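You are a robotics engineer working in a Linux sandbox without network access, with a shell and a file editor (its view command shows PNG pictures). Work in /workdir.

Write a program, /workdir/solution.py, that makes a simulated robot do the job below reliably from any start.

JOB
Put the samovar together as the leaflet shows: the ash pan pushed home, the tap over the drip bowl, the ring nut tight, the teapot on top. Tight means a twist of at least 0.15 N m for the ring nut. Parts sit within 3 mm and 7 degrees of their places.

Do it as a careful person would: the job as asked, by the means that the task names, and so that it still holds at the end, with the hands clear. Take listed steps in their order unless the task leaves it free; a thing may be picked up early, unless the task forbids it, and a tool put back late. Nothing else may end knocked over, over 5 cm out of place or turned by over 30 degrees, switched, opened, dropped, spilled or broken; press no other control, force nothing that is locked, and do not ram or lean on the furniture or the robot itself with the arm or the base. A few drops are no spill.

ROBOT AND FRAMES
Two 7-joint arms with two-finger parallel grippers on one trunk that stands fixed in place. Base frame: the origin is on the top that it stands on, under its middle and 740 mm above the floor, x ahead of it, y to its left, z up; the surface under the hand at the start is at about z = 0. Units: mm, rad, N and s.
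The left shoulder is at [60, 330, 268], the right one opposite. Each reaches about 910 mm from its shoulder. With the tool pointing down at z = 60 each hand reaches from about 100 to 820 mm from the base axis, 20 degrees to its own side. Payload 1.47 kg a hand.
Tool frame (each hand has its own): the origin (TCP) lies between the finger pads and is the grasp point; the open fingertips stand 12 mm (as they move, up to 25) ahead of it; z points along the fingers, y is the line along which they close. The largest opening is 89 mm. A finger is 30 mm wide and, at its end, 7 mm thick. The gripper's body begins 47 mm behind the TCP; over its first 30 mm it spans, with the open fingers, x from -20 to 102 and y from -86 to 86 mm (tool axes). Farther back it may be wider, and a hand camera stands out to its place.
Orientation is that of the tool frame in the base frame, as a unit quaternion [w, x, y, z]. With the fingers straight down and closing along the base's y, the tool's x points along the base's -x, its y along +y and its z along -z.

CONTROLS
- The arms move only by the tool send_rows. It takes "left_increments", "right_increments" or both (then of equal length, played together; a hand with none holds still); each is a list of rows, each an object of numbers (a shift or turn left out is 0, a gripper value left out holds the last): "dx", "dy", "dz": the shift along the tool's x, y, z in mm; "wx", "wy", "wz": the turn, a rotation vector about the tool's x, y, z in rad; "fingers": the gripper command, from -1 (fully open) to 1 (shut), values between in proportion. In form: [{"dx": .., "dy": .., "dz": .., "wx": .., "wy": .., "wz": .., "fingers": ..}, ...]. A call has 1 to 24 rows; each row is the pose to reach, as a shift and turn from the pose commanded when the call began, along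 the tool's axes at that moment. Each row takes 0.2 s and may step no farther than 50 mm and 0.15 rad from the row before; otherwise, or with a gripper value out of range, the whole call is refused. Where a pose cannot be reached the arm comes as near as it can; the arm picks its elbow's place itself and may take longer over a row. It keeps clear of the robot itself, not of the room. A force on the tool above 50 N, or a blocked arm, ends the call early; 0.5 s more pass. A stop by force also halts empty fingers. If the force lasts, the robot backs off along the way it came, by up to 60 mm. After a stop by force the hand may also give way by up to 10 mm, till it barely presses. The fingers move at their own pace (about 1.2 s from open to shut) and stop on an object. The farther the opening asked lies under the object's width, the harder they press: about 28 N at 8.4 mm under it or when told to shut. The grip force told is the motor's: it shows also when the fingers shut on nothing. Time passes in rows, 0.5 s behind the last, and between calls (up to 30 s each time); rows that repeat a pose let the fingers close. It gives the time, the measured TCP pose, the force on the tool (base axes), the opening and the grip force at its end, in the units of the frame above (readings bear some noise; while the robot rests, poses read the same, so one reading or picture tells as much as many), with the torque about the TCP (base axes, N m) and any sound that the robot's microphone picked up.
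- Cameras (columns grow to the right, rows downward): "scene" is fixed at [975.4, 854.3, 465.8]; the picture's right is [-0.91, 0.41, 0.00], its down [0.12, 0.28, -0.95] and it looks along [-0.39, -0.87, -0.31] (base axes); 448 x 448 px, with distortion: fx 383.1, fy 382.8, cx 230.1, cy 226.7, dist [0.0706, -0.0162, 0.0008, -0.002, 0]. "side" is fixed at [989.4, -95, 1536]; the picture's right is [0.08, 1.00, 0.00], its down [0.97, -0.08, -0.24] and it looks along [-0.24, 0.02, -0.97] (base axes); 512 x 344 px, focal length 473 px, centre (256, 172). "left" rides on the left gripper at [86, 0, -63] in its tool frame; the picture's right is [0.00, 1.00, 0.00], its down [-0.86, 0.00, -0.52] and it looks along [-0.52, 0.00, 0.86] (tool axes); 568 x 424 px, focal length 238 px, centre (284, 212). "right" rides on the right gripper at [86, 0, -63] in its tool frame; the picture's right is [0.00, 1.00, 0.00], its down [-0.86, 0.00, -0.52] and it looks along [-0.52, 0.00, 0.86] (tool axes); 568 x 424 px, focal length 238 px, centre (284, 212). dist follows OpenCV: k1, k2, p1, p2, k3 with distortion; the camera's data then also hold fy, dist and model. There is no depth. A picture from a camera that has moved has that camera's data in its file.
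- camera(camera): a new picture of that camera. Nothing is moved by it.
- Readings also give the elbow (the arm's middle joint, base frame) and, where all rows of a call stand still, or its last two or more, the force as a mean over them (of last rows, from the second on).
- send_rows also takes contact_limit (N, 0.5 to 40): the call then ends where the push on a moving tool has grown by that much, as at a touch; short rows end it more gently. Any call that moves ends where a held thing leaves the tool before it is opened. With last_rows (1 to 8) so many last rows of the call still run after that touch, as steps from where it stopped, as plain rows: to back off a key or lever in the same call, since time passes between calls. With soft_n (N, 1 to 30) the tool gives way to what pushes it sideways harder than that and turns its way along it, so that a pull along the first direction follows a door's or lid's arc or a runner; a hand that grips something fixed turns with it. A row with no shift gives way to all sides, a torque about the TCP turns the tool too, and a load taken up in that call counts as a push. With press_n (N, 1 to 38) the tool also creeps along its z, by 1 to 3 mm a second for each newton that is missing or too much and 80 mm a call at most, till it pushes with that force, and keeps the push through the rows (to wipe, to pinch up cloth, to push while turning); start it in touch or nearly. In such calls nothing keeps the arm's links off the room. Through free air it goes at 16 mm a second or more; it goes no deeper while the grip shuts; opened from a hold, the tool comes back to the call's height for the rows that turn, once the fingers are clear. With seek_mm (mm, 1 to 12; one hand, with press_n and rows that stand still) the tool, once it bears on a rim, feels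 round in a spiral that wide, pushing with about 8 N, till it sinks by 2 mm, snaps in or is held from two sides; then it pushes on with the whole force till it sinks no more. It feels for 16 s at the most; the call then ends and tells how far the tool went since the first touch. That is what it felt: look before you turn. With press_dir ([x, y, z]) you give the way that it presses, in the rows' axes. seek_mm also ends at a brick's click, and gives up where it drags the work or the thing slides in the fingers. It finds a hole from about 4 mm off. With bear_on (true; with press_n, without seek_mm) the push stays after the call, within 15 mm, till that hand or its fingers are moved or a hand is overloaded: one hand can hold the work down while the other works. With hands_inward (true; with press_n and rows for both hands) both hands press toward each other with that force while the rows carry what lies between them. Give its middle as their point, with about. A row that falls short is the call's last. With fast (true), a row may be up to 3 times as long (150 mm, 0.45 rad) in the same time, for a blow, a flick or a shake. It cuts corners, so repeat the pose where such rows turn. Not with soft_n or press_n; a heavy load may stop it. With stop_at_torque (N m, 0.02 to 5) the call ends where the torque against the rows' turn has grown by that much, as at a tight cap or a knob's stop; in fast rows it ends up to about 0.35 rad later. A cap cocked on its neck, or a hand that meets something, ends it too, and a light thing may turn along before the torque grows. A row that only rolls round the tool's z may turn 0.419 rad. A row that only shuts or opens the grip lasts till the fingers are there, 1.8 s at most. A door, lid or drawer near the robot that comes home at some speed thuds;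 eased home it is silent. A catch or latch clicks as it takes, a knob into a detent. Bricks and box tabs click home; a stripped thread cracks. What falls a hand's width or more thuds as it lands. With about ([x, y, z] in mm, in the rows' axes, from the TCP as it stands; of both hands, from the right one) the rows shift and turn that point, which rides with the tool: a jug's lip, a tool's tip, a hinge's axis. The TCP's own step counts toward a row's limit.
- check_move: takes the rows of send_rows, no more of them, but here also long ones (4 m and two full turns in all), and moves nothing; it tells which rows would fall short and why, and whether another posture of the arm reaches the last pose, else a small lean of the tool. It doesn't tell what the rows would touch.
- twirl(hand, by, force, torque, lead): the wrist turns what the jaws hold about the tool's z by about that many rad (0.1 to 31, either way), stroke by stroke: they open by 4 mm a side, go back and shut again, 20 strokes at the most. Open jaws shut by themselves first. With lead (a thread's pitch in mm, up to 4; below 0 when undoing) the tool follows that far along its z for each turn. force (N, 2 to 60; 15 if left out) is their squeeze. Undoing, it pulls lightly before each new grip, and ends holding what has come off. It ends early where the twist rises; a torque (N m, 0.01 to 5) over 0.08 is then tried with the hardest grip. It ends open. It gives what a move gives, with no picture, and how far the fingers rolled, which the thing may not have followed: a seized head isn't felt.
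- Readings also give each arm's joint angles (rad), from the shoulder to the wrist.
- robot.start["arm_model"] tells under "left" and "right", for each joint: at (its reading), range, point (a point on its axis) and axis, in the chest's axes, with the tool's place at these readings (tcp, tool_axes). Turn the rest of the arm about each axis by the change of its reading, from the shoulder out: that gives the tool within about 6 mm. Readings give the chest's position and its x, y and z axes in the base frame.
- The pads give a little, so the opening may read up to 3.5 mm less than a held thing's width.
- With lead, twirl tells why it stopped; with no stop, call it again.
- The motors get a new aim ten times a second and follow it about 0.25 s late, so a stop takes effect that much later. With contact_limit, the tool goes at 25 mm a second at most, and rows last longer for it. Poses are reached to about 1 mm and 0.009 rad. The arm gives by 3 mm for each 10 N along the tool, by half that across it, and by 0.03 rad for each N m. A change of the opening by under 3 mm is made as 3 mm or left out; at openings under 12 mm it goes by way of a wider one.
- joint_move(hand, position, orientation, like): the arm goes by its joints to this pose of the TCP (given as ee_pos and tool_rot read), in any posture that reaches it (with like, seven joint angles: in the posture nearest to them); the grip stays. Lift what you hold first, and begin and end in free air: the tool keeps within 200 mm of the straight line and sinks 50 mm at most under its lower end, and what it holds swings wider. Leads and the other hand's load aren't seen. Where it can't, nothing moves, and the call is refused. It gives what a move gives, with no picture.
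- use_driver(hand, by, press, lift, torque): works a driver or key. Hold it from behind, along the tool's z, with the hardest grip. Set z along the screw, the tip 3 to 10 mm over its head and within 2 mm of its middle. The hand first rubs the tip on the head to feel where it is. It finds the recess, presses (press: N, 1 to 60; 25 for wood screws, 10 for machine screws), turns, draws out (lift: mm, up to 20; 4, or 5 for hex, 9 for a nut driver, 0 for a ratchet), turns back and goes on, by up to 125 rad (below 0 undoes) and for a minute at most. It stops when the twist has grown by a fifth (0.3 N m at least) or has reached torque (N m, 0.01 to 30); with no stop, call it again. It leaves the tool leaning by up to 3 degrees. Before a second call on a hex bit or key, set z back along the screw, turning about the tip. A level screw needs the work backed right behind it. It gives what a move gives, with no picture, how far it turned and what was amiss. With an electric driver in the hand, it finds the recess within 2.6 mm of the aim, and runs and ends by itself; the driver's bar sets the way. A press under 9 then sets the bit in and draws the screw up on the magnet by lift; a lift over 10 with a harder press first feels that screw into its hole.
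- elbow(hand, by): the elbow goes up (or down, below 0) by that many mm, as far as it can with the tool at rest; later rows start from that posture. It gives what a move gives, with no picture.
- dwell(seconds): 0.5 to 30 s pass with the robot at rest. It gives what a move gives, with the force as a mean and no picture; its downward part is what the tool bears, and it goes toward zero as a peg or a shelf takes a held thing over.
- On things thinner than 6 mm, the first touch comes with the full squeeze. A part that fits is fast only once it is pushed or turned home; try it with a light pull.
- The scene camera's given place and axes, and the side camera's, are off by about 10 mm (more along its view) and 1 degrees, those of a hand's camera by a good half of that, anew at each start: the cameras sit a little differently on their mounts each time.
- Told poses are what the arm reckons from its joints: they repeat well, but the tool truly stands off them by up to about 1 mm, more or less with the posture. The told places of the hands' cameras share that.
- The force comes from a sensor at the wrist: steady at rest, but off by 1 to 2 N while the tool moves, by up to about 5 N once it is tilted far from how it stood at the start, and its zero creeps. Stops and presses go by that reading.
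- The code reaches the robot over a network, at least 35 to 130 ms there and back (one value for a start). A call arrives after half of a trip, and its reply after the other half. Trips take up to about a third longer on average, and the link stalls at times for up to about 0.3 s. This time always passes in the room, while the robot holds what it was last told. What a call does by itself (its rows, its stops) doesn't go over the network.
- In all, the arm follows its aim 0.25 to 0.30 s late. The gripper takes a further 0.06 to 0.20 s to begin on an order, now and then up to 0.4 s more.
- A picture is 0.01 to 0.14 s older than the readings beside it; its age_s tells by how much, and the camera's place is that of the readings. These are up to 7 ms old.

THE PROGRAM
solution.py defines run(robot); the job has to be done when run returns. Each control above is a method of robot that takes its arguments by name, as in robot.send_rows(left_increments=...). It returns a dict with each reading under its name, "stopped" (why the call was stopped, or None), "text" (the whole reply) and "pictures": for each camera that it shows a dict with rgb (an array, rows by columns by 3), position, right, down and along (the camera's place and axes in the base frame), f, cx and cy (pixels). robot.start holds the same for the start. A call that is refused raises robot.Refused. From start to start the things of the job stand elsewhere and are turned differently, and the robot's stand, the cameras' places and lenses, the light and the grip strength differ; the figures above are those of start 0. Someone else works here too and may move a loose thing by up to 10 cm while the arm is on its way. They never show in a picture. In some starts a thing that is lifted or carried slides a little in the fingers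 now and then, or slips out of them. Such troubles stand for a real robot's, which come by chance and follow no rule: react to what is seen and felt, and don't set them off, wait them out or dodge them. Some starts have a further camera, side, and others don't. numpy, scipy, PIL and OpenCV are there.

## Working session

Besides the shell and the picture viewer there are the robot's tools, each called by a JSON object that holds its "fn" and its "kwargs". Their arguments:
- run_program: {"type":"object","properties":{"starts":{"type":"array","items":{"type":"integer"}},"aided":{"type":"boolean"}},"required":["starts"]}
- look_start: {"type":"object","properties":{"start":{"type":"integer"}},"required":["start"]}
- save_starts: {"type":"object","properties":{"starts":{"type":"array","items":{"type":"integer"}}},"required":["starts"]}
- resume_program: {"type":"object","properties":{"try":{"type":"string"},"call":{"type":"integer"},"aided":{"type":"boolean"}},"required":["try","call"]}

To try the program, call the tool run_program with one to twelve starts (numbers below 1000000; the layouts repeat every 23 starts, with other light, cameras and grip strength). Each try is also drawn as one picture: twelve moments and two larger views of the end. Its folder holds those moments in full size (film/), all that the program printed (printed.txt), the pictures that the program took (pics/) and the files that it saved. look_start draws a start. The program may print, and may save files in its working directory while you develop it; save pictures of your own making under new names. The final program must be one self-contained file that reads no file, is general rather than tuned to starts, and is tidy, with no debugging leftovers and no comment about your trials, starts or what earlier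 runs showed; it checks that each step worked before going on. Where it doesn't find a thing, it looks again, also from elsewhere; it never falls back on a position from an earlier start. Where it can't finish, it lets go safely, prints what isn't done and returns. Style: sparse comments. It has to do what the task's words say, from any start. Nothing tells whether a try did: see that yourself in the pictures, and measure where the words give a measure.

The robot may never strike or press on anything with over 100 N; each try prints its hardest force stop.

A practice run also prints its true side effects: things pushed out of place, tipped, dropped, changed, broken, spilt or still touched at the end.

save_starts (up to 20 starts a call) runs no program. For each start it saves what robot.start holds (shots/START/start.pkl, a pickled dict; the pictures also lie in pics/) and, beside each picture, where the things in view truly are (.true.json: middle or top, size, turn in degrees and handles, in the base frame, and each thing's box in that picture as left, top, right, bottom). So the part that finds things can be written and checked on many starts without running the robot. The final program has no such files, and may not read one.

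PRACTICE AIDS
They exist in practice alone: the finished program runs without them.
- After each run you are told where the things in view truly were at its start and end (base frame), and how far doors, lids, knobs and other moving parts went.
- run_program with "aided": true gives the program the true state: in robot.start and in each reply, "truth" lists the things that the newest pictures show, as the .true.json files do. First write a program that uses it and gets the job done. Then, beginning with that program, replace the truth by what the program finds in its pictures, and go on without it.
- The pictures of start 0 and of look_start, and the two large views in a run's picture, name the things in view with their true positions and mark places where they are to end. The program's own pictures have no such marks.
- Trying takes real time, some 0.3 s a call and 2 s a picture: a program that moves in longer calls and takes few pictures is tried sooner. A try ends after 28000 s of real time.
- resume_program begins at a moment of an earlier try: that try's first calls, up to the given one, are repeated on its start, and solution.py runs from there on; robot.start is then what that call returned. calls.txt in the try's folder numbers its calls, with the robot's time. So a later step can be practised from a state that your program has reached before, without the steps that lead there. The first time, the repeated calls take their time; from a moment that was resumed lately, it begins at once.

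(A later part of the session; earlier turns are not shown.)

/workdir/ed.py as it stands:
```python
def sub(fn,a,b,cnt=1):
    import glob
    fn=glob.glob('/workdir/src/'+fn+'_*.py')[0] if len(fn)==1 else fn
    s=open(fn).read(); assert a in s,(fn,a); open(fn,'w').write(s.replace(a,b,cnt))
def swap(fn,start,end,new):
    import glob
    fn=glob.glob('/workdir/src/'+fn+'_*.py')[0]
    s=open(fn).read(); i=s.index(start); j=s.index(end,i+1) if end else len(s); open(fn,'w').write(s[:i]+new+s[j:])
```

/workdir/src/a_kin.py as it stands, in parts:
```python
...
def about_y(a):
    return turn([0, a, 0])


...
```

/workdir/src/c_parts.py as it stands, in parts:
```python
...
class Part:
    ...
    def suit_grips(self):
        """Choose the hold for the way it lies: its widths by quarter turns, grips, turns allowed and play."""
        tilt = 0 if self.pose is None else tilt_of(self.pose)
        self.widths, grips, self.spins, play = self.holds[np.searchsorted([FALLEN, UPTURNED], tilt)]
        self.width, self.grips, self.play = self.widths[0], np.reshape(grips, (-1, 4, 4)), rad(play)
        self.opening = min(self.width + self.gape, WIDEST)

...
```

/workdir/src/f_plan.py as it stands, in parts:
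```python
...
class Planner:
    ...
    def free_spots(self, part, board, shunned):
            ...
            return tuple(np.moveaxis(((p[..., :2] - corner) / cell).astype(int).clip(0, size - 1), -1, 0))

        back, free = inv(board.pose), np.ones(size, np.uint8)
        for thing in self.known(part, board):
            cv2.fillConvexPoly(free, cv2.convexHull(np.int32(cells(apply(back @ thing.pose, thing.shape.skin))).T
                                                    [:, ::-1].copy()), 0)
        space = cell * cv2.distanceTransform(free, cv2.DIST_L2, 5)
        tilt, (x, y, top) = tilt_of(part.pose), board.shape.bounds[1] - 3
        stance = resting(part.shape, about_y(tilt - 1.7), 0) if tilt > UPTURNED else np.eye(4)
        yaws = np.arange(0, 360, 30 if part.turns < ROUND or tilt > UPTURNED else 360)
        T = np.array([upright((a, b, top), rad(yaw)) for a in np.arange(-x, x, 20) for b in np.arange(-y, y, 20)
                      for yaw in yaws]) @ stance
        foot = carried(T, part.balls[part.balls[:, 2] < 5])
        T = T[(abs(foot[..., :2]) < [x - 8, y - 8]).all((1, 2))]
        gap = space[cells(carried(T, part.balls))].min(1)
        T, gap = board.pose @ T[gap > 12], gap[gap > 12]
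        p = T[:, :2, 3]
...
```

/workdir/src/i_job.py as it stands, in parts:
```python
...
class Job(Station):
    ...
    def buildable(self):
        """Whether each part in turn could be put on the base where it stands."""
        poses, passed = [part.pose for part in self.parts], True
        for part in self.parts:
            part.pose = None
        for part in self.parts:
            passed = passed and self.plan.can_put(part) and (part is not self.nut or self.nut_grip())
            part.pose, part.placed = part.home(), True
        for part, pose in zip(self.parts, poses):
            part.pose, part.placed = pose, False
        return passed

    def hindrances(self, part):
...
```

```bash
cd /workdir; cat src/c_parts.py src/d_see.py
```

```text
# ---------------------------------------------------------------- gripper

WIDEST = 88.7
MOUNT = frame([86.35, 0, -63.2], about_y(-.5437) @ about_z(np.pi / 2))


def linkage(width):
    sin = (width / 2 - 8.94) / 55
    return sin, np.sqrt(1 - sin ** 2)


def fingertip(width):
    return 55 * linkage(width)[1] - 30


def gripper_balls(width):
    """The gripper as balls (x, y, z, radius) in the tool frame."""
    (sin, cos), tip = linkage(width), fingertip(width)
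    side = [(x, width / 2 + 4, tip - z, 4) for x in (-12, -4, 4, 12) for z in (4, 11, 18)]
    side += [(x, width / 2 + 6.5, tip - z, 6.5) for x in (-10, 0, 10) for z in (26, 36)]
    side += [(x, y + along * sin + out * cos, z + along * cos - out * sin, 9) for x in (-7, 7)
             for y, z, along, out in ((20, -76, 55, 0), (20, -76, 35, 0), (35, -91, 55, 0), (35, -91, 47, 16),
                                      (35, -91, 28, 14))]
    side += [(0, 10, -67, 21), (0, 31, -67, 21), (0, 22, -95, 31), (0, 16, -125, 37)]
    camera = [(86, 0, -63, 19), (72, 0, -77, 9), (60, 0, -89, 9), (48, 0, -102, 9)]
    return np.r_[side, np.multiply(side, [1, -1, 1, 1]), camera]


def gripper_corners(width):
    """Corner points of the blocks that stand in the hand camera's picture."""
    tip = fingertip(width)
    blocks = [((-15, 18), (0, 8), (-30, 0)), ((-15, 18), (0, 14), (-45, -18)), ((-15, 12), (0, 30), (-70, -42))]
    corners = [np.array(list(product(*block))) + [0, width / 2, tip] for block in blocks]
    body = np.array(list(product((-22, 22), (-55, 55), (-60, -45))), float)
    return corners + [c * [1, -1, 1] for c in corners] + [body]


def pinches(point, depth, width, headings, pitches):
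    """Tool poses that take a band of that depth, with the fingers reaching down to `point`."""
    pad = np.array(list(product(np.linspace(-16, 16, 33), [0], fingertip(width) - np.arange(36))))
    poses = []
    for heading, pitch in product(rad(headings), rad(pitches)):
        R = hand_axes(heading, pitch)
        p = pad @ R.T
        low = p[:, 2].min()
        poses.append(frame(np.subtract(point, [*p[p[:, 2] < low + depth, :2].mean(0), low]), R))
    return poses


# ---------------------------------------------------------------- parts

ROUND = 24
FALLEN, UPTURNED = .9, 1.95
SIDEWAYS = frame(R=[[0, 0, 1], [1, 0, 0], [0, 1, 0]])
PITCHES = (-60, -45, -30, -15, 0, 15, 30, 45, 60)


class Setback(Exception):
    """A step didn't work out."""


def waist_hold(shape):
    """The hold for a round part that stands on its head: across its widest ring, from the side or the foot."""
    r = norm(shape.skin[:, :2], axis=1)
    reach = min(shape.skin[r > r.max() - .3, 2].mean() + 8, shape.skin[:, 2].max() - 1.5)
    pitches = -110, -95, -80, -30, 40, 50, 58, 66, 80, 95, 110
    return [2 * r.max()], frame(R=about_y(np.pi)) @ pinches((0, 0, -reach), 12, 2 * r.max(), [0], pitches), ROUND, [0]


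class Part:
    """A thing on the table. A loose part belongs `at` a point of the part it goes `on`, coming from `entry`."""

    def __init__(self, name, shape, turns=ROUND, on=None, at=(0, 0, 0), entry=(0, 0, 0), grips=(), width=0, lying=None,
                 gape=22, squeeze=16, margin=4, drop=0, play=(0,), push=(5, 6), short=2.5, leeway=2.8, plain=.5,
                 sight=None, heavy=False, exposed=False, fin=None):
        self.name, self.shape, self.turns, self.heavy, self.exposed = name, shape, turns, heavy, exposed
        self.on, self.at, self.entry = on, np.array(at, float), np.array(entry, float)
        standing = [width], grips, turns, play
        self.holds = standing, lying or standing, waist_hold(shape) if turns == ROUND and on else lying or standing
        self.gape, self.squeeze, self.margin, self.drop = gape, squeeze, margin, drop
        self.push, self.short, self.leeway, self.plain, self.fin = push, short, leeway, plain, fin
        self.sight = shape.centre if sight is None else sight
        self.pose, self.placed, self.lost, self.tried = None, False, False, []
        cells = np.unique((shape.skin // (4 + shape.radius / 10)).astype(int), axis=0, return_index=True)[1]
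        self.balls = np.c_[shape.skin[cells], np.full(len(cells), 2)]
        self.suit_grips()

    def suit_grips(self):
        """Choose the hold for the way it lies: its widths by quarter turns, grips, turns allowed and play."""
        tilt = 0 if self.pose is None else tilt_of(self.pose)
        self.widths, grips, self.spins, play = self.holds[np.searchsorted([FALLEN, UPTURNED], tilt)]
        self.width, self.grips, self.play = self.widths[0], np.reshape(grips, (-1, 4, 4)), rad(play)
        self.opening = min(self.width + self.gape, WIDEST)

    def awkwardness(self):
        cost = 2.5 * np.arctan2(self.grips[:, 2, 0], -self.grips[:, 2, 2]) ** 2
        # a loop handle wants the whole pad, and the camera a view of the pot
        return 5 * cost + 1.2 * (self.grips[:, 1, 0] > 0) if self.name == 'teapot' else cost

    def twins(self, T, count):
        return np.array([T @ upright((0, 0, 0), 2 * np.pi * k / count) for k in range(count)])

    def centre(self):
        return apply(self.pose, self.shape.centre)

    def distance(self, other):
        return norm((self.centre() - other.centre())[:2])

    def home(self):
        guide = self.on
        while guide.turns > 1:
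            guide = guide.on
        return upright(apply(self.on.pose, self.at), yaw_of(guide.pose))

    def seated(self):
        """Its place, turned as it is now."""
        return upright(self.home()[:3, 3], yaw_of(self.pose))

    def nearest_home(self):
        """Its place, turned as little from its present pose as its symmetry allows."""
        if self.turns == ROUND:
            return self.seated()
        return max(self.twins(self.home(), self.turns), key=lambda T: T[:3, 0] @ self.pose[:3, 0])

    def count_placed(self):
        self.pose, self.placed, self.lost = self.seated(), True, False

    def missed(self, how):
        self.placed, self.lost = False, True
        return Setback(f'the {self.name} {how}')

    def lead_in(self):
        """Where the hand lets go of it, and the way from there back to where it is free."""
        home = self.home()
        return raised(home, self.drop), home[:3, :3] @ self.entry - self.drop * UP


def bodies(parts):
    return [(part.shape, part.pose) for part in parts]


def make_base():
    half = [(-54.5, 58), (-51, 66.5), (-42.5, 70), (56, 70), (132, 41), (140, 29.5)]
    grips = [upright((0, 0, 0), a) @ G for a in np.arange(4) * np.pi / 2 for x in (24, 32)
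             for G in pinches((x, 0, 26), 18, 78, [0], (-30, -45, -60))]
    return Part('samovar base', Shape(
        brass=[Prism(half + [(x, -y) for x, y in half[::-1]], 0, 7.5), box(-39, 39, -39, 39, 40.5, 44),
               box(31.5, 35.5, -36, 36, 7.5, 40.5), box(-35.5, -31.5, -36, 36, 7.5, 40.5),
               box(-31.5, 31.5, -36, -33, 7.5, 40.5, False), tube(0, 27, 44, 75, drawn=False),
               tube(0, 35.5, 75, 80), tube(22, 24.5, 7.5, 9.5, x=103.3)],
        copper=[Lathe([(16.5, 80), (19.75, 80), (19.75, 253.7), (16.5, 256.5)])]),
        turns=1, margin=1, sight=(30, 0, 90), heavy=True, width=78, grips=grips)


def make_tank(base):
    bar = [(0, -28.5), (6, -28.5), (8.2, -12), (8.2, 12), (6, 28.5), (0, 28.5)]
    wall = [(22.5, 0), (36, 0), (55, 25), (64, 50), (64, 118), (59.5, 118), (59.5, 50), (52, 26), (37, 9), (22.5, 9)]
    tap = [(0, 9.5), (4.2, 9.5), (5.4, 19.5), (10, 23.7), (10, 47), (7.5, 47), (7.5, 24), (0, 24)]
    stays = [rod((19 * x, 59 * y, 92), (24 * x, 98 * y, 96.5), 3) for x, y in product((-1, 1), repeat=2)]
    grips = [upright((0, 0, 0), a) @ G for a in np.arange(24) * np.pi / 12
             for G in pinches((61.7, 0, 88), 30, 4.5, (90, -90), (30, 45, 60))]
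    return Part('samovar tank', Shape(
        steel=[Lathe(wall)], brass=[Lathe(tap, frame([100, 0, 0])), rod((58, 0, 33.5), (91, 0, 33.5), 4.8), *stays],
        dark=[Lathe(bar, frame([0, y, 96.5]) @ SIDEWAYS) for y in (-98, 98)]),
        turns=1, on=base, at=(0, 0, 88), entry=(0, 0, 168), grips=grips, width=9.5, gape=16, push=(9, 12), short=10,
        leeway=3.5, fin=(pinches((100, 0, 33), 12, 20, (0, 180), PITCHES[2:-2]), 20, 44))


def make_key(tank):
    head = [(4.5, 27), (11.8, 39.5), (11.8, 42.5), (2.8, 52)]
    edgewise = [frame(R=about_y(-np.pi / 2)) @ G for low in (-4, -2)
                for G in pinches((41, 0, low), 7, 23.6, (0, 180), PITCHES[1:-1])]
    leaning = frame((0, 0, 43), about_y(.11)) @ pinches((0, 0, 0), 8, 6, (90, -90), PITCHES[2:-2])
    return Part('tap key', Shape(
        brass=[Lathe([(0, 0), (5, 0), (5.5, 24), (7.5, 24), (7.5, 27), (0, 27)])],
        dark=[Prism(head + [(-y, z) for y, z in head[::-1]], -3, 3, SIDEWAYS)]),
        turns=2, on=tank, at=(100.3, 0, 23), entry=(0, 0, 24), drop=6, push=(3, 3.5), short=4, exposed=True,
        play=(0, -15, 15, -30, 30, -45, 45), width=6, grips=pinches((0, 0, 39), 11, 6, [90], PITCHES),
        plain=.35, lying=([23.6, 6], edgewise, ROUND, [0]), fin=(leaning, 6, 18))


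def make_teapot(crown):
    body = [(0, 0), (30.8, 0), (30.8, 2), (39.3, 14), (46.5, 31), (43, 46), (34.5, 57), (27.3, 64), (27.3, 66),
            (24, 66), (23.5, 62), (38, 48), (43, 31), (38, 17), (26, 5.5), (0, 5.5)]
    loop = [(0, 40, 50.5), (0, 65, 52), (0, 72, 38), (0, 65, 27), (0, 42, 22)]
    grips = [G for pitch in PITCHES
             for G in pinches((0, 66 + (pitch / 22) ** 2, 22 - abs(pitch) / 5.5), 30, 9, (90, -90), [pitch])]
    return Part('teapot', Shape(china=[
        Lathe(body), rod((0, -42, 25), (0, -60, 40), 7, 5.5), rod((0, -60, 40), (0, -72, 61.5), 5.5, 4),
        *(rod(a, b, 4.5) for a, b in zip(loop, loop[1:]))]),
        turns=1, on=crown, at=(0, 0, 32.5), entry=(0, 0, 7.5), width=9, gape=20, drop=1, short=4, leeway=2,
        grips=grips)


def make_parts():
    """The base and the loose parts in the leaflet's order."""
    base = make_base()
    pan = Part('ash pan', Shape(
        black=[box(-28, 28, -32.5, 33, 0, 24)], brass=[box(-33.5, 33.5, 33, 36, 0, 33.5), box(-5, 5, 36, 58, 3, 6)],
        dark=[Lathe([(0, 7), (7.3, 7), (7.3, 27.5), (5, 30), (0, 30)], frame([0, 58.5, 0]))]),
        turns=1, on=base, at=(0, 3.3, 7.5), entry=(0, 65.5, 0), width=14.5, gape=20, push=(2.5, 6),
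        grips=pinches((0, 66, 10), 18, 14.5, (90, -90), (-22, -15, -9, -4, 4, 9, 15, 30))
        + pinches((0, 58.5, 10), 18, 14.5, np.r_[45:136:15, -135:-44:15], PITCHES))
    bowl = Part('drip bowl', Shape(copper=[Lathe(
        [(0, 0), (20.5, 0), (20.5, 4.5), (27, 14), (28.9, 32), (25.9, 32), (25.4, 14), (17.3, 4), (0, 4)])]),
        on=base, at=(103.7, 0, 7.5), entry=(0, 0, 3), width=57, exposed=True,
        grips=pinches((0, 0, 16), 16, 57, [0], PITCHES))
    ring = Part('sealing ring', Shape(rubber=[tube(21.3, 30, 0, 8)]), on=base, at=(0, 0, 80), entry=(0, 0, 176),
                width=60, squeeze=6, drop=135, short=10, grips=pinches((0, 0, 1), 7, 60, [0], PITCHES))
    tank = make_tank(base)
    key = make_key(tank)
    knob = [(0, 10), (7.2, 10), (7.2, 28), (5.5, 29.5), (0, 29.5)]
    lid = Part('tank lid', Shape(
        brass=[Lathe([(57, 0), (59, 0), (59, 5.5), (65, 5.5), (65, 8), (34, 18), (30, 22), (21.5, 22), (21.5, 17),
                      (57, 5)])], dark=[Lathe(knob, frame([0, y, 0])) for y in (-52, 52)]),
        turns=2, on=tank, at=(0, 0, 112.5), entry=(0, 0, 50), width=14.4, gape=14, short=4,
        grips=pinches((0, 52, 19), 10, 14.4, (0, 180), PITCHES))
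    nut = Part('ring nut', Shape(copper=[tube(20.8, 27.8, 0, 18)]), on=base, at=(0, 0, 222), entry=(0, 0, 34),
               width=55.5, short=16, grips=pinches((0, 0, 5), 13, 55.5, [0], PITCHES))
    crown = Part('crown', Shape(brass=[Lathe(
        [(22.2, 0), (24.8, 0), (24.8, 21), (37, 32.5), (37.8, 40), (35, 40), (33.3, 32.5), (24.3, 32.5), (22.2, 24)])]),
        on=base, at=(0, 0, 240), entry=(0, 0, 16), width=75.5, short=6,
        grips=pinches((0, 0, 24), 16, 75.5, [0], PITCHES))
    teapot = make_teapot(crown)
    infuser = Part('infuser', Shape(steel=[Lathe(
        [(0, 0), (19.5, 0), (22, 36), (27, 36), (27, 46), (22.5, 46), (18.8, 1.5), (0, 1.5)])]),
        on=teapot, at=(0, 0, 30.5), entry=(0, 0, 36), width=54, short=6, plain=.38,
        grips=pinches((0, 0, 37), 9, 54, [0], PITCHES))
    cap = Part('teapot lid', Shape(
        china=[Lathe([(0, 0), (20, 0), (20, 7), (26.8, 7), (26.8, 10), (18, 17), (5, 23), (0, 23)])],
        brass=[Lathe([(0, 23), (3, 23), (3, 25), (7, 30), (7, 37), (1.5, 43), (0, 43)])]),
        on=infuser, at=(0, 0, 39.5), entry=(0, 0, 7), width=14, short=4.5, plain=.25,
        grips=pinches((0, 0, 25), 12, 14, [0], PITCHES))
    return base, [pan, bowl, ring, tank, key, lid, nut, crown, teapot, infuser, cap]


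def make_fixtures():
    board = Part('board', Shape(25, wood=[box(-165, 165, -430, 430, 0, 12)]), turns=2, margin=0)
    edgewise = upright((0, 0, 0), -np.pi / 2) @ SIDEWAYS
    leaflet = Part('leaflet', Shape(25, china=[Prism([(-96, 0), (96, 0), (-55, 265)], -210, 210, edgewise)]),
                   turns=1, margin=12)
    stand = Part('key stand', Shape(wood=[tube(5.5, 12, 0, 16)]), at=(108, -222, 12))
    return board, leaflet, stand


# ---------------------------------------------------------------- pictures

# usual tones and their scatter
COLOURS = {'dark': [(.27, .27, 3.95), (.14, .2, .35)], 'black': [(.18, .14, 3.5), (.14, .16, .45)],
           'brass': [(.3, .8, 4.7), (.17, .25, .8)], 'copper': [(.62, .48, 4.55), (.2, .22, .8)],
           'china': [(.08, .11, 5.25), (.1, .11, .45)], 'steel': [(.08, .12, 4.9), (.1, .11, .8)],
           'rubber': [(.82, .28, 4.7), (.25, .16, .6)], 'wood': [(.25, .33, 4.8), (.12, .12, .45)]}


def blur(image, sigma):
    return cv2.GaussianBlur(image, (0, 0), sigma)


def sample(image, u):
    flat = u.reshape(-1, 2).astype(np.float32)
    grid = np.resize(flat, (len(flat) // 1024 + 1, 1024, 2))
    found = cv2.remap(image, grid, None, cv2.INTER_LINEAR).reshape((-1,) + image.shape[2:])
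    return found[:len(flat)].reshape(u.shape[:-1] + image.shape[2:])


def across(u, ahead):
    return unit(ahead - u)[..., ::-1] * [1, -1]


def edge_tensor(rgb, mask):
    grey = rgb.mean(2)
    mixed = np.dstack([grey, blur(rgb @ np.float32([[1, 0], [-1, .8], [0, -.8]]), .7)])
    scale = (mask / (8 * blur(grey, 3) + 240))[..., None]
    gx, gy = cv2.Sobel(mixed, -1, 1, 0) * scale, cv2.Sobel(mixed, -1, 0, 1) * scale
    return np.dstack([(gx * gx).sum(2), (gx * gy).sum(2), (gy * gy).sum(2)])


def contrast(J, n):
    """How much more the picture changes along n than across it."""
    along = J[..., 0] * n[..., 0] ** 2 + 2 * J[..., 1] * n[..., 0] * n[..., 1] + J[..., 2] * n[..., 1] ** 2
    return np.maximum(np.sqrt(abs(along)) - 1.5 * np.sqrt(abs(J[..., 0] + J[..., 2] - along)), 0)


def edginess(change):
    return change ** 2 / (change ** 2 + .025 ** 2)


def tones(rgb):
    """Log ratios of red to green and green to blue, and log brightness."""
    c = np.log(rgb + 8)
    return np.stack([c[..., 0] - c[..., 1], c[..., 1] - c[..., 2], c.mean(-1)], -1)


def likeness(tone, material):
    usual, scatter = np.float32(COLOURS[material])
    return np.exp(-.5 * (((tone - usual) / scatter) ** 2).sum(-1))


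class View:
    """A picture with its camera's pose; `cover` lists corner points of what blocks its sight."""

    def __init__(self, picture, pose, cover=()):
        self.eye, self.back = pose[:3, 3], inv(pose)
        self.focal, self.middle = picture['f'], np.array([picture['cx'], picture['cy']]) - .5
        self.rgb, rgb = picture['rgb'], blur(picture['rgb'].astype(np.float32), .6)
        self.open = np.zeros(rgb.shape[:2], np.uint8)
        self.open[3:-3, 3:-3] = 255
        for corners in cover:
            cv2.fillConvexPoly(self.open, cv2.convexHull(self.project(corners).round().astype(np.int32)), 0)
        self.open = cv2.erode(self.open, np.ones((5, 5)))
        self.tensor, self.load = edge_tensor(rgb, self.open > 0), []

    def colours(self, p):
        return sample(blur(self.rgb.astype(np.float32), .6), self.project(p))

    def project(self, p):
        c = apply(self.back, p)
        return c[..., :2] / np.maximum(c[..., 2:], 1) * self.focal + self.middle

    def features(self):
        """Sight lines to distinctive spots, in the camera's axes, and what these look like."""
        spots, looks = cv2.SIFT_create(900, contrastThreshold=.015).detectAndCompute(self.rgb[..., 1], self.open)
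        u = (np.reshape([spot.pt for spot in spots], (-1, 2)) - self.middle) / self.focal
        return unit(np.c_[u, np.ones(len(u))]), looks

    def shows(self, p):
        return (sample(self.open, self.project(p)) == 255) & (apply(self.back, p)[..., 2] > 10)

    def edges(self, p, tangent, blurred):
        """For model edge points: image normals, offsets to the picture's edges and how sure these are."""
        u = self.project(p)
        n = across(u, self.project(p + .1 * tangent))
        steps = int(5 * blurred) + 4
        offset = np.arange(-steps, steps + 1) * .5
        e = contrast(sample(self.tensor, u[:, None] + offset[:, None] * n[:, None]), n[:, None])
        before, here, after = e[:, :-2], e[:, 1:-1], e[:, 2:]
        offset = offset[1:-1] + .25 * ((after - before) / np.maximum(2 * here - before - after, 1e-6)).clip(-1, 1)
        pull = ((here > before) & (here >= after)) * edginess(here) * np.exp(-.5 * (offset / blurred) ** 2)
        share = pull ** 2 / ((pull ** 2).sum(1, keepdims=True) + 1e-9)
        return n, (share * offset).sum(1), pull.max(1)

    def outline(self, shape, T, others=()):
        step = np.clip(3 * norm(apply(T, shape.centre) - self.eye) / self.focal, 1.5, 6)
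        p, tangent, weight = shape.outline(apply(inv(T), self.eye), step)
        p, tangent = apply(T, p), tangent @ T[:3, :3].T
        seen = self.shows(p)
        for other, pose in [*others, *self.load]:
            back = inv(pose)
            seen[seen] = ~other.hides(apply(back, p[seen] + .6 * unit(self.eye - p[seen])), apply(back, self.eye))
        return p[seen], tangent[seen], weight[seen]


def fit(bodies, views, others, give, blurs=(3, 2, 1.3, .8), focus=None):
    """The rigid motion, expected within `give`, that lays (shape, pose) pairs on the edges seen; and the match."""
    pivot = apply(bodies[0][1], bodies[0][0].centre) if focus is None else focus
    M, stiff, match = np.eye(4), 1 / np.square(give), 0
    for blurred in blurs:
        moved, back = [(shape, M @ T) for shape, T in bodies], inv(M)
        outlines = [[np.concatenate(a) for a in zip(*(view.outline(*body, others + moved[:k] + moved[k + 1:])
                                                      for k, body in enumerate(moved)))] for view in views]
        for _ in range(4):
            centre, since = apply(M, pivot), M @ back
            H, b, found, total = np.diag(stiff), -stiff * np.r_[centre - pivot, turn_of(M[:3, :3])], 0, 5
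            for view, (p, tangent, weight) in zip(views, outlines):
                if len(p):
                    p = apply(since, p)
                    if focus is not None:
                        weight = weight * 2 / (1 + (norm(p - centre, axis=1) / 35) ** 2)
                    n, offset, sure = view.edges(p, tangent @ since[:3, :3].T, blurred)
                    c = apply(view.back, p)
                    g = np.c_[n, -(n * c[:, :2]).sum(1) / c[:, 2]] * view.focal / c[:, 2:] @ view.back[:3, :3]
                    J = np.c_[g, np.cross(p - centre, g)]
                    w = weight * sure / (2 * blurred ** 2 + 2)
                    H, b = H + J.T * w @ J, b + J.T @ (w * offset)
                    found, total = found + weight @ sure, total + weight.sum()
            step = 1.3 * np.linalg.solve(H, b)
            M, match = frame(centre + step[:3], turn(step[3:])) @ frame(-centre) @ M, found / total
    return M, match
```

```bash
cd /workdir; cat dry.py; cat devtail.py; cat src/e_find.py
```

```text
"""Kinematic dry run on made-up layouts, with perfect perception."""
import glob,pickle,sys,time,types
for f in sorted(glob.glob('src/[a-z]_*.py')): exec(open(f).read())
np.set_printoptions(precision=0,suppress=True,linewidth=200)
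S=pickle.load(open('shots/0/start.pkl','rb'))
NOM={'samovar base':(13,0,42.2,0),'ash pan':(15,162,0,16.7),'drip bowl':(110,140,0,0),'sealing ring':(110,-135,0,0),'samovar tank':(-67,-215,23,0),'tap key':(108,-222,0,0),'tank lid':(-90,355,0,0),'ring nut':(110,-340,0,0),'crown':(-50,-420,0,0),'teapot':(-100,186,0,0),'infuser':(50,280,0,0),'teapot lid':(110,340,0,0)}
REACH={'drip bowl':260,'sealing ring':250,'tap key':250,'ring nut':130,'ash pan':170,'infuser':160,'teapot lid':150,'samovar base':130}
def layout(job,seed):
    rng=np.random.default_rng(seed)
    B=job.board.pose=frame([rng.choice([530,580,580,630]),rng.choice([-175,-175,-125,-125,-75,-75,-25,175]),0])
    job.stand.pose=B@frame(job.stand.at); job.unseen.pose=None
    job.leaflet.pose=B@upright((-320+rng.uniform(-30,35),-243+rng.uniform(-20,20),0),rad(rng.uniform(-10,10)))
    P=[job.base]+job.parts
    def at(p,x,y,yaw):
        R=about_z(yaw); off=abs(x)>182 or abs(y)>445
        return B@frame(np.array([x,y,0 if off else 12])-R@[*NOM[p.name][2:],0],R)
    for p in P: p.pose=at(p,*NOM[p.name][:2],0)
    def free(p,T):
        a=apply(T,p.balls[:,:3])[:,:2]
        for o in P+[job.leaflet,job.stand]:
            if o is p or (o is job.stand and p.name=='tap key'): continue
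            h=cv2.convexHull(apply(o.pose,o.balls[:,:3])[:,:2].astype(np.float32))
            if max(cv2.pointPolygonTest(h,(float(u),float(v)),True) for u,v in cv2.convexHull(a.astype(np.float32))[:,0])>-18 or norm((o.centre()-apply(T,p.shape.centre))[:2])<p.shape.radius: return False
        return True
    for p in [P[i] for i in rng.permutation(len(P))]+[job.base]*(seed%2):
        big=p.shape.radius>100
        for _ in range(25 if not big else 6 if p is not job.base or seed%2==0 else 80):
            r=REACH.get(p.name,100); x,y=np.array(NOM[p.name][:2])+rng.uniform(-r,r,2)
            if abs(x)>(120 if big else 158) or abs(y)>(480 if p.name=='crown' else 420): continue
            T=at(p,x,y,rng.uniform(-np.pi,np.pi))
            if free(p,T): p.pose=T; break
LIE={'infuser':78,'crown':69,'drip bowl':84,'sealing ring':90,'ring nut':90}
class R:
    start=S
    class Refused(Exception): pass
OUT=[]; CUR=[None]
def jump(s,q): s.q=q; s.pose=s.arm.pose(q)[0]; return True
def move(s,T,pace=20,**k):
    q,ok=s.arm.solve(T,s.q)
    if not ok[0]: OUT.append('unreach')
    s.q,s.pose=q[0],T; return True
def grip(s,w):
    p=s.load or CUR[0]; s.width=max(w,p.width-1.5) if p else w
Hand.jump,Hand.move,Hand.grip=jump,move,grip
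Hand.look=lambda s:types.SimpleNamespace(eye=apply(s.pose,MOUNT[:3,3]))
Hand.twirl=Hand.resists=lambda *a:True
Job.settle=lambda s,p,v,st:(st,.6 if v else 0)
Job.refit=lambda s,p,v,give=None,start=None,**k:(p.pose if start is None else start,.6 if v else 0)
def check_load(s,h,v): h.load.pose=h.load_pose()
Job.check_load=check_load; Job.sight=lambda *a:np.eye(4); Job.own_edges=lambda *a:1
def search(s,p): p.lost=False
Job.search=search; Job.survey=lambda s:None
def wrap_(name,before=None):
    f=getattr(Job,name)
    def g(s,*a):
        if before: before(s,*a)
        try: return f(s,*a)
        except Setback as e:
            if name=='mount': OUT.append(f'<{a[0].name}: {e}>')
            raise
        finally:
            if name in('grasp','tighten'): CUR[0]=None
            if name=='set_aside':
                p=a[0]; t=tilt_of(p.pose)
                if t<.7: p.pose=upright([*p.pose[:2,3],12],yaw_of(p.pose))
                elif t<1.9:
                    ax=p.pose[:3,2]; p.pose=shifted(resting(p.shape,about_z(np.arctan2(ax[1],ax[0]))@about_y(rad(LIE[p.name])),12),p.centre()*[1,1,0])
                p.suit_grips()
    setattr(Job,name,g)
wrap_('grasp',lambda s,p,*a:CUR.__setitem__(0,p)); wrap_('tighten',lambda s,p:CUR.__setitem__(0,p)); wrap_('mount')
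wrap_('set_aside',lambda s,p,w:OUT.append('M:'+p.name.split()[-1]))
_vo=Job.views_of
def views_of(s,p,*a):
    v=_vo(s,p,*a)
    if len(v)<2: OUT.append(f'views{len(v)}:{p.name}')
    return v
Job.views_of=views_of
def squared(s,t):
    n=[0]; g=Hand.back_off
    Hand.back_off=lambda h:(n.append(1),g(h))
    try: s.square_up(t)
    except Setback as e: OUT.append(f'<sq {t.name} {e}>')
    Hand.back_off=g
    if len(n)==1: OUT.append('nosq:'+t.name)
def make(seed):
    job=Job(R); 
    for h in job.hands: jump(h,h.rest)
    layout(job,seed)
    if seed>=100:
        rng=np.random.default_rng(seed)
        for p in job.parts:
            if p.name in('infuser','crown','drip bowl','teapot lid'):
                p.pose=shifted(resting(p.shape,about_z(rng.uniform(0,6.3))@about_y(rad(126 if p.name=='teapot lid' else 180)),12),p.centre()*[1,1,0])
    return job
def one(seed):
    job=make(seed); OUT.clear(); t=time.time(); b=job.base.pose.copy(); ok='ok'
    try:
        for p in job.parts:
            for k in range(3):
                try:
                    job.mount(p)
                    if p is job.tank: squared(job,p)
                    break
                except Setback:
                    if k==2:
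                        if seed<100: raise
                        p.pose,p.placed=p.home(),True
                        for h in job.hands: h.load=None
        for p in job.parts:
            if p.exposed:
                job.mount(p)
                if p.name=='tap key': squared(job,p)
        job.finish()
    except Setback: ok='FAIL'
    print(seed,ok,b[:2,3],'%.0f'%np.degrees(yaw_of(b)),' '.join(OUT),round(time.time()-t),flush=True)
if __name__=='__main__':
    for seed in eval(sys.argv[1]): one(seed)


# ---- development only
import pickle,time,functools,traceback
np.set_printoptions(precision=1,suppress=True,linewidth=200)
TN={'samovar base':('samovar base',(42.2,0,128)),'ash pan':('ash pan',(0,16.7,17)),'drip bowl':('drip bowl',(0,0,16)),'sealing ring':('sealing ring',(0,0,4)),'samovar tank':('samovar tank',(23,0,59)),'tap key':('tap key',(0,0,26)),'tank lid':('tank lid',(0,0,15)),'ring nut':('ring nut',(0,0,9)),'crown':('samovar crown',(0,0,20)),'teapot':('small teapot',(0,0,33)),'infuser':('tea infuser',(0,0,23)),'teapot lid':('teapot lid',(0,0,21.5)),'leaflet':('samovar leaflet',(0,0,132.5))}
LOGF=open('log.txt','w'); TRUTH={}; FRESH={}; ST=dict(t=0,n=0,pic=0,job=None); T0=time.time()
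def log(*a): print(f"{ST['t']:.0f}s#{ST['n']}",*a,file=LOGF,flush=True)
def tpose(name,t,board=None):
    c=np.array(t['centre'],float); d=0
    if board is not None and t['tilt']>2:
        l=apply(inv(board),c); d=(0 if l[0]>0 else np.pi) if abs(l[0])-165>abs(l[1])-430 else np.sign(l[1])*np.pi/2
    R=turn(rad(t['tilt'])*np.array([-np.sin(d),np.cos(d),0]))@about_z(rad(t['yaw']-90))
    return frame(c-R@TN[name][1],R)
class Proxy:
    def __init__(s,r):
        s.r=r; s.start=r.start; s.Refused=r.Refused
        for t in r.start.get('truth') or []: TRUTH[t['name']]=t
    def __getattr__(s,k):
        def f(**kw):
            ST['n']+=1
            try: r=getattr(s.r,k)(**kw)
            except s.Refused as e: log('  REFUSED',k,e,kw if k=='joint_move' else ''); raise
            ST['t']=r.get('time_s',ST['t'])
            if k=='camera':
                FRESH.clear()
                for t in r.get('truth') or []: TRUTH[t['name']]=FRESH[t['name']]=t
                r['pictures'][kw['camera']]['truth']=dict(FRESH)
                return r
            h=kw.get('hand') or ('left' if 'left_increments' in kw else 'right'); rows=kw.get(h+'_increments')
            if h+'_ee_pos' in r:
                d=np.array([rows[-1].get(a,0) for a in('dx','dy','dz')]) if rows else ''
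                x=' qerr %.2f'%abs(np.array(r[h+'_joint angles'])-kw['like']).max() if 'like' in kw else ''
                log('  ',h[0],k[:5],d,{a:b for a,b in kw.items() if a not in('hand','position','orientation','like',h+'_increments')} or '','at',np.array(r[h+'_ee_pos']),'F',np.array(r[h+'_force']),'w',r[h+'_width'],r[h+'_grasp_force'],x,r['stopped'] or '',np.round(r[h+'_joint angles'],2).tolist() if 'blocked' in (r['stopped'] or '') else '',*[l for l in r['text'].split('\n') if 'sound' in l.lower() or 'heard' in l.lower()])
            if k in('twirl',) or 'stop_at_torque' in kw: log('    TEXT',r[h+'_wrist_torque'],r['text'][r['text'].find('chest axes'):][60:].replace('\n',' | '))
            return r
        return f
_view=Hand.view
def view(s,picture):
    v=_view(s,picture); pose=s.pose_in(picture); v.id=ST['pic']; ST['pic']+=1; j=ST['job']
    pickle.dump(dict(picture={k:picture[k] for k in('f','cx','cy')},png=cv2.imencode('.png',picture['rgb'])[1],pose=pose,mount=s.mount,width=s.width,hand=s.name,truth=picture.get('truth'),call=ST['n'],poses={t.name:t.pose for t in j.plan.things},load=s.load and s.load.name,held=s.held),open(f'view{v.id}.pkl','wb'))
    return v
Hand.view=view
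def versus(part,T):
    t=TRUTH.get(TN.get(part.name,[0])[0])
    if not t: return ''
    e=(np.degrees(yaw_of(T))+90-t['yaw']+180/part.turns)%(360/part.turns)-180/part.turns
    return f"err {apply(T,TN[part.name][1])-t['centre']} tilt {np.degrees(tilt_of(T)):.1f}/{t['tilt']}"+(f" yaw {e:.1f}" if part.turns<ROUND else '')+('' if t['name'] in FRESH else ' (old)')
_refit=Job.refit
def refit(s,part,views,*a,**k):
    T,m=_refit(s,part,views,*a,**k); ST.get('quiet') or log('   fit',part.name,[v.id for v in views],f'm={m:.2f}',T[:3,3],versus(part,T)); return T,m
Job.refit=refit
_fit=fit
def fit(*a,**k):
    r=_fit(*a,**k); ST['m']=r[1]; return r
_sight=Job.sight
def sight(s,part,views,focus):
    M=_sight(s,part,views,focus); log('   sight',f"m={ST['m']:.2f}",apply(M,focus)-focus,'yaw %.1f'%np.degrees(yaw_of(M)),versus(part.on,M@part.on.pose)); return M
Job.sight=sight
_measure=Job.measure
def measure(s,part,views):
    r=_measure(s,part,views); t=TRUTH.get(TN[part.name][0]); o=TRUTH.get(TN[part.on.name][0]); h=part.nearest_home()
    log('   MEASURED',part.name,r,h[:3,:3].T@(part.pose[:3,3]-h[:3,3]),'ang %.1f'%np.degrees(apart(part.pose,h)[1]),*(['true',h[:3,:3].T@(tpose(part.name,t)[:3,3]-apply(tpose(part.on.name,dict(o,tilt=0)),part.at)),t['tilt'],versus(part,part.pose)] if t and o else [])); return r
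Job.measure=measure
_interpret=Job.interpret
def interpret(s,*a):
    ST['quiet']=1
    try: _interpret(s,*a)
    finally: ST['quiet']=0
    for p in [s.board,s.leaflet,s.base]+s.loose(): log('   found',p.name,*(['NONE'] if p.pose is None else [p.pose[:3,3],'yaw %.0f tilt %.0f'%(np.degrees(yaw_of(p.pose)),np.degrees(tilt_of(p.pose))),versus(p,p.pose)]))
Job.interpret=interpret
def quietly(name,after):
    f=getattr(Job,name)
    def g(s,*a,**k):
        q=ST.get('quiet'); ST['quiet']=1
        try: r=f(s,*a,**k)
        finally: ST['quiet']=q
        if not q: after(r,*a)
        return r
    setattr(Job,name,g)
quietly('settle',lambda r,p,vs,st:log('   settle',p.name,[v.id for v in vs],f'm={r[1]:.2f}',r[0][:3,3],versus(p,r[0])))
quietly('find',lambda r,ps,*a:[log('   find',p.name,*(['NONE'] if p.pose is None else [p.pose[:3,3],'tilt %.0f'%np.degrees(tilt_of(p.pose)),versus(p,p.pose)])) for p in ps])
quietly('check_load',lambda r,h,v:log('   held',h.load.name,v.id,h.load.pose[:3,3],versus(h.load,h.load.pose),'m=%.2f'%ST['job'].refit(h.load,[v],HELD,blurs=FINE)[1] if 0 else ''))
def traced(cls,name):
    f=getattr(cls,name)
    def g(s,*a,**k):
        log(name,*[x.name for x in a if hasattr(x,'name')],f'(real {time.time()-T0:.0f} cpu {time.process_time():.0f})')
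        try: return f(s,*a,**k)
        except Setback as e:
            if not hasattr(e,'told'): e.told=1; log('SETBACK',name,e); ST.setdefault('sb',[]).append(f"{ST['n']}:{e}")
            raise
    setattr(cls,name,g)
for n in 'mount take grasp insert feed set_down put_away set_aside tighten inspect survey search locate adjust measure square_up'.split():
    if hasattr(Job,n): traced(Job,n)
_init=Job.__init__
def init(s,robot): _init(s,robot); ST['job']=s
Job.__init__=init
def report(job):
    b=TRUTH.get('samovar base')
    for p in job.parts if b else []:
        t=TRUTH.get(TN[p.name][0])
        if t: log('REL',p.name,apply(inv(tpose('samovar base',b)),tpose(p.name,t)[:3,3]),'yaw',t['yaw']-b['yaw'],'tilt',t['tilt'])
_run=run
def run(robot):
    robot=Proxy(robot)
    try: _run(robot)
    except Exception: log(traceback.format_exc()); print(traceback.format_exc()[-400:])
    report(ST['job']); log('END',ST.get('sb'))


# ---------------------------------------------------------------- searching

DIRECTIONS = 8
GRID = 3.5
BYTE = 250


class TopView:
    """A view turned to look straight down, as layers of edge directions and colours; rows run along x."""
    half = 230

    def __init__(self, view):
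        self.eye, self.focal = view.eye, view.focal
        slope = np.arange(-self.half, self.half + 1) / view.focal
        rays = np.stack([*np.meshgrid(slope, slope, indexing='ij'), np.full((len(slope),) * 2, -1)], -1)
        rgb, shown = view.colours(view.eye + 100 * rays), view.shows(view.eye + 100 * rays)
        weight = np.float32(shown * (1 - norm(rays[..., :2], axis=2) / slope[-1]).clip(0, .5))
        tensor, tone = edge_tensor(rgb, shown), tones(rgb)

        def packed(layer, levelled):
            return np.int8(np.round(BYTE * weight * (layer - levelled * blur(layer, 14))))

        self.weight = np.int8(BYTE * weight)
        self.layers = {name: packed(likeness(tone, name), .3) for name in COLOURS}
        for k in range(DIRECTIONS):
            a = np.pi * k / DIRECTIONS
            edge = edginess(contrast(tensor, np.float32([np.cos(a), -np.sin(a)])))
            self.layers[k] = packed(blur(cv2.dilate(edge, np.ones((3, 3))), .7), .8)

    def read(self, layer, point, xs, ys):
        scale = self.focal / max(self.eye[2] - point[2], 1)
        i, j = (((along + point[k] - self.eye[k]) * scale + self.half + .5).astype(int).clip(0, 2 * self.half)
                for k, along in enumerate((xs, ys)))
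        return layer[i][:, j]


def thinned(items, count):
    return np.random.default_rng(0).permutation(len(items))[:count]


def marks(shape, T):
    """Points of the shape seen from above, each with the layer it should show in and its weight."""
    eye = apply(inv(T), apply(T, shape.centre) + 500 * UP)
    p, tangent, weight = shape.outline(eye, max(2, shape.radius / 10))
    tangent = tangent @ T[:3, :3].T
    k = np.round(np.arctan2(tangent[:, 1], tangent[:, 0]) / np.pi * DIRECTIONS).astype(int) % DIRECTIONS
    edges = thinned(p, 60)
    top = np.flatnonzero(shape.facing @ T[2, :3] > .3)
    top = top[~shape.hides(shape.skin[top] + .5 * shape.facing[top], eye)]
    top = top[thinned(top, 20)]
    return ([(apply(T, p[i]), k[i], weight[i] / weight[edges].sum()) for i in edges]
            + [(apply(T, shape.skin[i]), shape.material[i], .4 / len(top)) for i in top])


def scan(shape, stances, tops, area):
    """Slide each stance over the area (x from, x to, y from, y to); yields the poses that stand out, best first."""
    xs, ys = np.arange(*area[:2], GRID), np.arange(*area[2:], GRID)
    best, which = np.zeros((len(xs), len(ys))), np.zeros((len(xs), len(ys)), int)
    for n, T in enumerate(stances):
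        score, seen, spots = 0 * best, 0 * best + .4 * BYTE, marks(shape, T)
        for top in tops:
            near = tuple(slice(*np.searchsorted(along, top.eye[k] + np.array([-1, 1]) * (top.eye[2] + shape.radius)))
                         for k, along in enumerate((xs, ys)))
            x, y = xs[near[0]], ys[near[1]]
            score[near] += sum(np.float32(w) * top.read(top.layers[key], p, x, y) for p, key, w in spots)
            seen[near] += np.mean([top.read(top.weight, p, x, y) for p, *_ in spots[::8]], 0)
        which[score / seen > best] = n
        best = np.maximum(best, score / seen)
    while best.max() > 0:
        i, j = np.unravel_index(best.argmax(), best.shape)
        yield best[i, j], shifted(stances[which[i, j]], [xs[i], ys[j], 0])
        best[np.hypot(xs[:, None] - xs[i], ys - ys[j]) < 8 + shape.radius / 4] = 0


def resting(shape, R, floor):
    """The shape turned by R, with its middle over the origin and its lowest point on the floor."""
    return frame([*-(R @ shape.centre)[:2], floor - (shape.skin @ R[2]).min()], R)


def stances(part, fallen=False):
    """Ways in which a part may stand on the board or lean over its edge; or else lie."""
    yaws = [about_z(a) for a in np.arange(0, 2 * np.pi / part.turns, np.pi / 12)]
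    if fallen:
        rolls = yaws[::3]
        ways = [about_z(a) @ about_y(np.pi / 2) @ R for a in np.arange(16) * np.pi / 8 for R in rolls]
        return [resting(part.shape, R, 12) for R in ways + [about_y(np.pi) @ R for R in yaws]]
    leans = [turn(ring_points(.45, 0, k * np.pi / 2)) for k in range(4 * (part.turns == ROUND))]
    return [resting(part.shape, R, 12) for R in yaws] + [resting(part.shape, R, 0) for R in leans]


def variants(part, T, board):
    """The ways a part may stand on, beside or over the board's edge, or turned round, with its top where T has it."""
    if tilt_of(T) > FALLEN:
        return [T @ upright((0, 0, 0), k * np.pi / 4) for k in range(1, 8 // part.turns)]
    shape, middle = part.shape, apply(inv(board.pose) @ T, part.shape.centre)[:2]
    outside = abs(middle) - board.shape.bounds[1, :2]
    k = outside.argmax()
    hinge, top = np.cross(UP, board.pose[:3, k] * np.sign(middle[k])), [*shape.centre[:2], shape.bounds[1, 2]]
    inner, outer = outside[k] < -.6 * shape.radius, outside[k] > .8 * shape.radius
    ways = [(0, 12)] if inner else [(0, 0)] if outer else [(0, 12), (0, 0), (.25, 0), (.55, 0)]
    ways = [resting(shape, turn(lean * hinge) @ about_z(yaw_of(T)), floor) for lean, floor in ways]
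    ways = [shifted(W, (apply(T, top) - apply(W, top)) * [1, 1, 0]) for W in ways]
    return ways + [W @ upright((0, 0, 0), np.pi) for W in ways if part.turns == 1]


def overlaps(part, T, other):
    """Whether the part at T would be in, over or under the other thing."""
    p = apply(inv(other.pose) @ T, part.balls[:, :3])
    eyes = apply(inv(other.pose), apply(T, part.shape.centre) + [2000 * UP, -2000 * UP])
    return np.mean(other.shape.hides(p, eyes[0]) | other.shape.hides(p, eyes[1])) > .3


def nearest_views(views, p, count):
    seeing = [view for view in views if view.shows(p + 15 * np.r_[np.eye(3), -np.eye(3)]).all()]
    return sorted(seeing, key=lambda view: norm((view.eye - p) * [1, 1, .5]))[:count]


def colour_match(shape, T, views):
    found = [0]
    for view in views:
        eye = apply(inv(T), view.eye)
        k = np.flatnonzero((unit(eye - shape.skin) * shape.facing).sum(1) > .4)
        k = k[thinned(k, 150)]
        k = k[~shape.hides(shape.skin[k] + .5 * shape.facing[k], eye) & view.shows(apply(T, shape.skin[k]))]
        tone = tones(view.colours(apply(T, shape.skin[k]))) if len(k) else []
        found += [likeness(t, material) for t, material in zip(tone, shape.material[k])]
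    return np.mean(found)


def shared_out(parts, found):
    """For each part one of its (rating, pose) pairs, such that no place is given twice and the sum is greatest."""
    places, offers = [], {}
    for i, part in enumerate(parts):
        for rating, T in sorted(found[i], key=lambda offer: offer[0]):
            p = apply(T, part.shape.centre)
            j = next((j for j, place in enumerate(places) if norm(place - p) < 28), len(places))
            places += [p] * (j == len(places))
            offers[i, j] = rating, T
    table = np.zeros((len(parts), len(parts) + len(places)))
    for key, (rating, _) in offers.items():
        table[key] = rating
    return [offers.get(key, (0, None)) for key in zip(*linear_sum_assignment(table, maximize=True))]


def like_spots(views):
    """For spots that two views show alike: the numbers of the views (2, n) and the sight lines in them (2, n, 3)."""
    features, found = [view.features() for view in views], [((0, 1), (UP, UP))]
    for i, j in combinations(range(len(views)), 2):
        (rays_i, looks_i), (rays_j, looks_j) = features[i], features[j]
        if 90 < norm(views[i].eye - views[j].eye) < 500 and min(len(rays_i), len(rays_j)) > 5:
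            pairs = cv2.BFMatcher(crossCheck=True).match(looks_i, looks_j)
            found += [((i, j), (rays_i[m.queryIdx], rays_j[m.trainIdx])) for m in pairs]
    return [np.swapaxes(column, 0, 1) for column in zip(*found)]


def crossings(cameras, numbers, rays):
    """Where pairs of sight lines pass each other, by how much and how far from the camera; and whether they cross."""
    (a, b), (r, s) = cameras[numbers, :3, 3], (cameras[numbers, :3, :3] @ rays[..., None])[..., 0]
    n = np.cross(r, s)
    reach = (np.cross(b - a, s) * n).sum(1) / ((n * n).sum(1) + 1e-9)
    return a + reach[:, None] * r, (unit(n) * (b - a)).sum(1), reach, (norm(n, axis=1) > .2) & (reach > 150)


def matched_points(views):
    points, miss, _, cross = crossings(np.array([inv(view.back) for view in views]), *like_spots(views))
    return points[cross & (abs(miss) < 3)]


def sloping_sheets(points):
    """The points and the upward normal of each sloping plane over the table, the fullest first."""
    points = points[(abs(points - [450, 0, 155]) < [450, 800, 125]).all(1)]
    points = points[np.unique(points // 8, axis=0, return_index=True)[1]]
    while len(points) > 15:
        a, b, c = points[np.random.default_rng(0).integers(len(points), size=(3, 6000))]
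        on = [(abs((points - p) @ n) < 4) & (norm(points - p, axis=1) < 330) & (.35 < abs(n[2]) < .85)
              for p, n in zip(a, unit(np.cross(b - a, c - a)))]
        on = max(on, key=np.sum)
        if on.sum() < 10:
            return
        n = np.linalg.svd(points[on] - points[on].mean(0), full_matrices=False)[2][2]
        yield points[on], n * np.sign(n[2])
        points = points[~on]


def leaflet_poses(shape, points, normal):
    """Poses, standing or on its back, that put the leaflet's face into the plane of the points."""
    standing = normal[2] < .6
    R = about_z(np.arctan2(normal[1], normal[0]) + (0 if standing else np.pi))
    R = R @ about_y(np.arccos(normal[2]) * (1 if standing else -1) - rad(60))
    lateral, slope = R[:, 1], np.cross(normal, R[:, 1])
    middle = points.mean(0) + lateral * np.mean(np.percentile((points - points.mean(0)) @ lateral, [2, 98]))
    T = frame(middle - R @ [20, 0, 132], R)
    T = shifted(T, slope / slope[2] * ((0 if standing else 6) - apply(T, shape.skin)[:, 2].min() + 5))
    return [shifted(T, d * lateral) for d in range(-90, 91, 18)]
```

```bash
cd /workdir; export OMP_NUM_THREADS=1 OPENBLAS_NUM_THREADS=1; python3 - <<'E'
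from ed import *
sub('i',"""        for part in self.parts:
            part.pose = None
        for part in self.parts:
            passed""","""        for part in self.parts:
            part.pose = None
            part.suit_grips()
        for part in self.parts:
            passed""")
sub('i',"""            part.pose, part.placed = pose, False
        return passed""","""            part.pose, part.placed = pose, False
            part.suit_grips()
        return passed""")
E
(timeout 560 python3 dry.py "range(100,104)" > o1.txt 2>&1 &) ; timeout 560 python3 dry.py "range(1,6)" > o2.txt 2>&1; sleep 5; cat o1.txt o2.txt
```

```text
100 ok [601. -25.] 0 M:teapot M:bowl nosq:samovar tank M:crown M:infuser <teapot lid: the teapot lid is out of reach> <teapot lid: the teapot lid is out of reach> <teapot lid: the teapot lid is out of reach> 89
101 ok [455. 162.] 78 M:teapot M:base M:lid M:bowl M:infuser <drip bowl: the drip bowl is out of reach> <drip bowl: the drip bowl is out of reach> <drip bowl: the drip bowl is out of reach> M:crown <teapot lid: the teapot lid is out of reach> <teapot lid: the teapot lid is out of reach> <teapot lid: the teapot lid is out of reach> 156
1 ok [551. -75.] 0 M:teapot 79
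2 ok [ 601. -125.] 0  50
3 ok [ 727. -114.] -176 M:base 53
4 ok [456. 176.] -2 M:teapot 91
5 ok [551. -25.] 0  52
```

```bash
cd /workdir; export OMP_NUM_THREADS=1 OPENBLAS_NUM_THREADS=1; python3 - <<'E'
from ed import *
sub('f',"about_y(tilt - 1.7)","about_y(.46 * tilt)")
E
(timeout 560 python3 dry.py "range(100,103)" > o1.txt 2>&1 &) ; timeout 560 python3 dry.py "range(103,106)" > o2.txt 2>&1; sleep 25; cat o1.txt o2.txt
```

```text
100 ok [601. -25.] 0 M:teapot M:bowl nosq:samovar tank M:crown M:infuser <teapot lid: the teapot lid is out of reach> <teapot lid: the teapot lid is out of reach> <teapot lid: the teapot lid is out of reach> 145
101 ok [455. 162.] 78 M:teapot M:base M:lid M:bowl M:infuser <drip bowl: the drip bowl is out of reach> <drip bowl: the drip bowl is out of reach> <drip bowl: the drip bowl is out of reach> M:crown <teapot lid: the teapot lid is out of reach> <teapot lid: the teapot lid is out of reach> <teapot lid: the teapot lid is out of reach> 180
02 ok [ 551. -175.] 0 M:bowl M:infuser M:teapot <drip bowl: the drip bowl is out of reach> <drip bowl: the drip bowl is out of reach> <drip bowl: the drip bowl is out of reach> M:crown <teapot lid: the teapot lid is out of reach> <teapot lid: the teapot lid is out of reach> <teapot lid: the teapot lid is out of reach> 215
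103 ok [727. -96.] -140 M:base M:pan M:bowl M:tank M:crown M:infuser <teapot lid: the teapot lid is out of reach> <teapot lid: the teapot lid is out of reach> <teapot lid: the teapot lid is out of reach> 208
104 ok [551. -25.] 0 M:bowl M:crown M:infuser <teapot lid: the teapot lid is out of reach> <teapot lid: the teapot lid is out of reach> <teapot lid: the teapot lid is out of reach> 80
105 ok [622. -93.] -49 M:base M:bowl M:crown M:infuser <infuser: the infuser is out of reach> <infuser: the infuser is out of reach> <infuser: the infuser is out of reach> <teapot lid: the teapot lid is out of reach> <teapot lid: the teapot lid is out of reach> <teapot lid: the teapot lid is out of reach> 156
```

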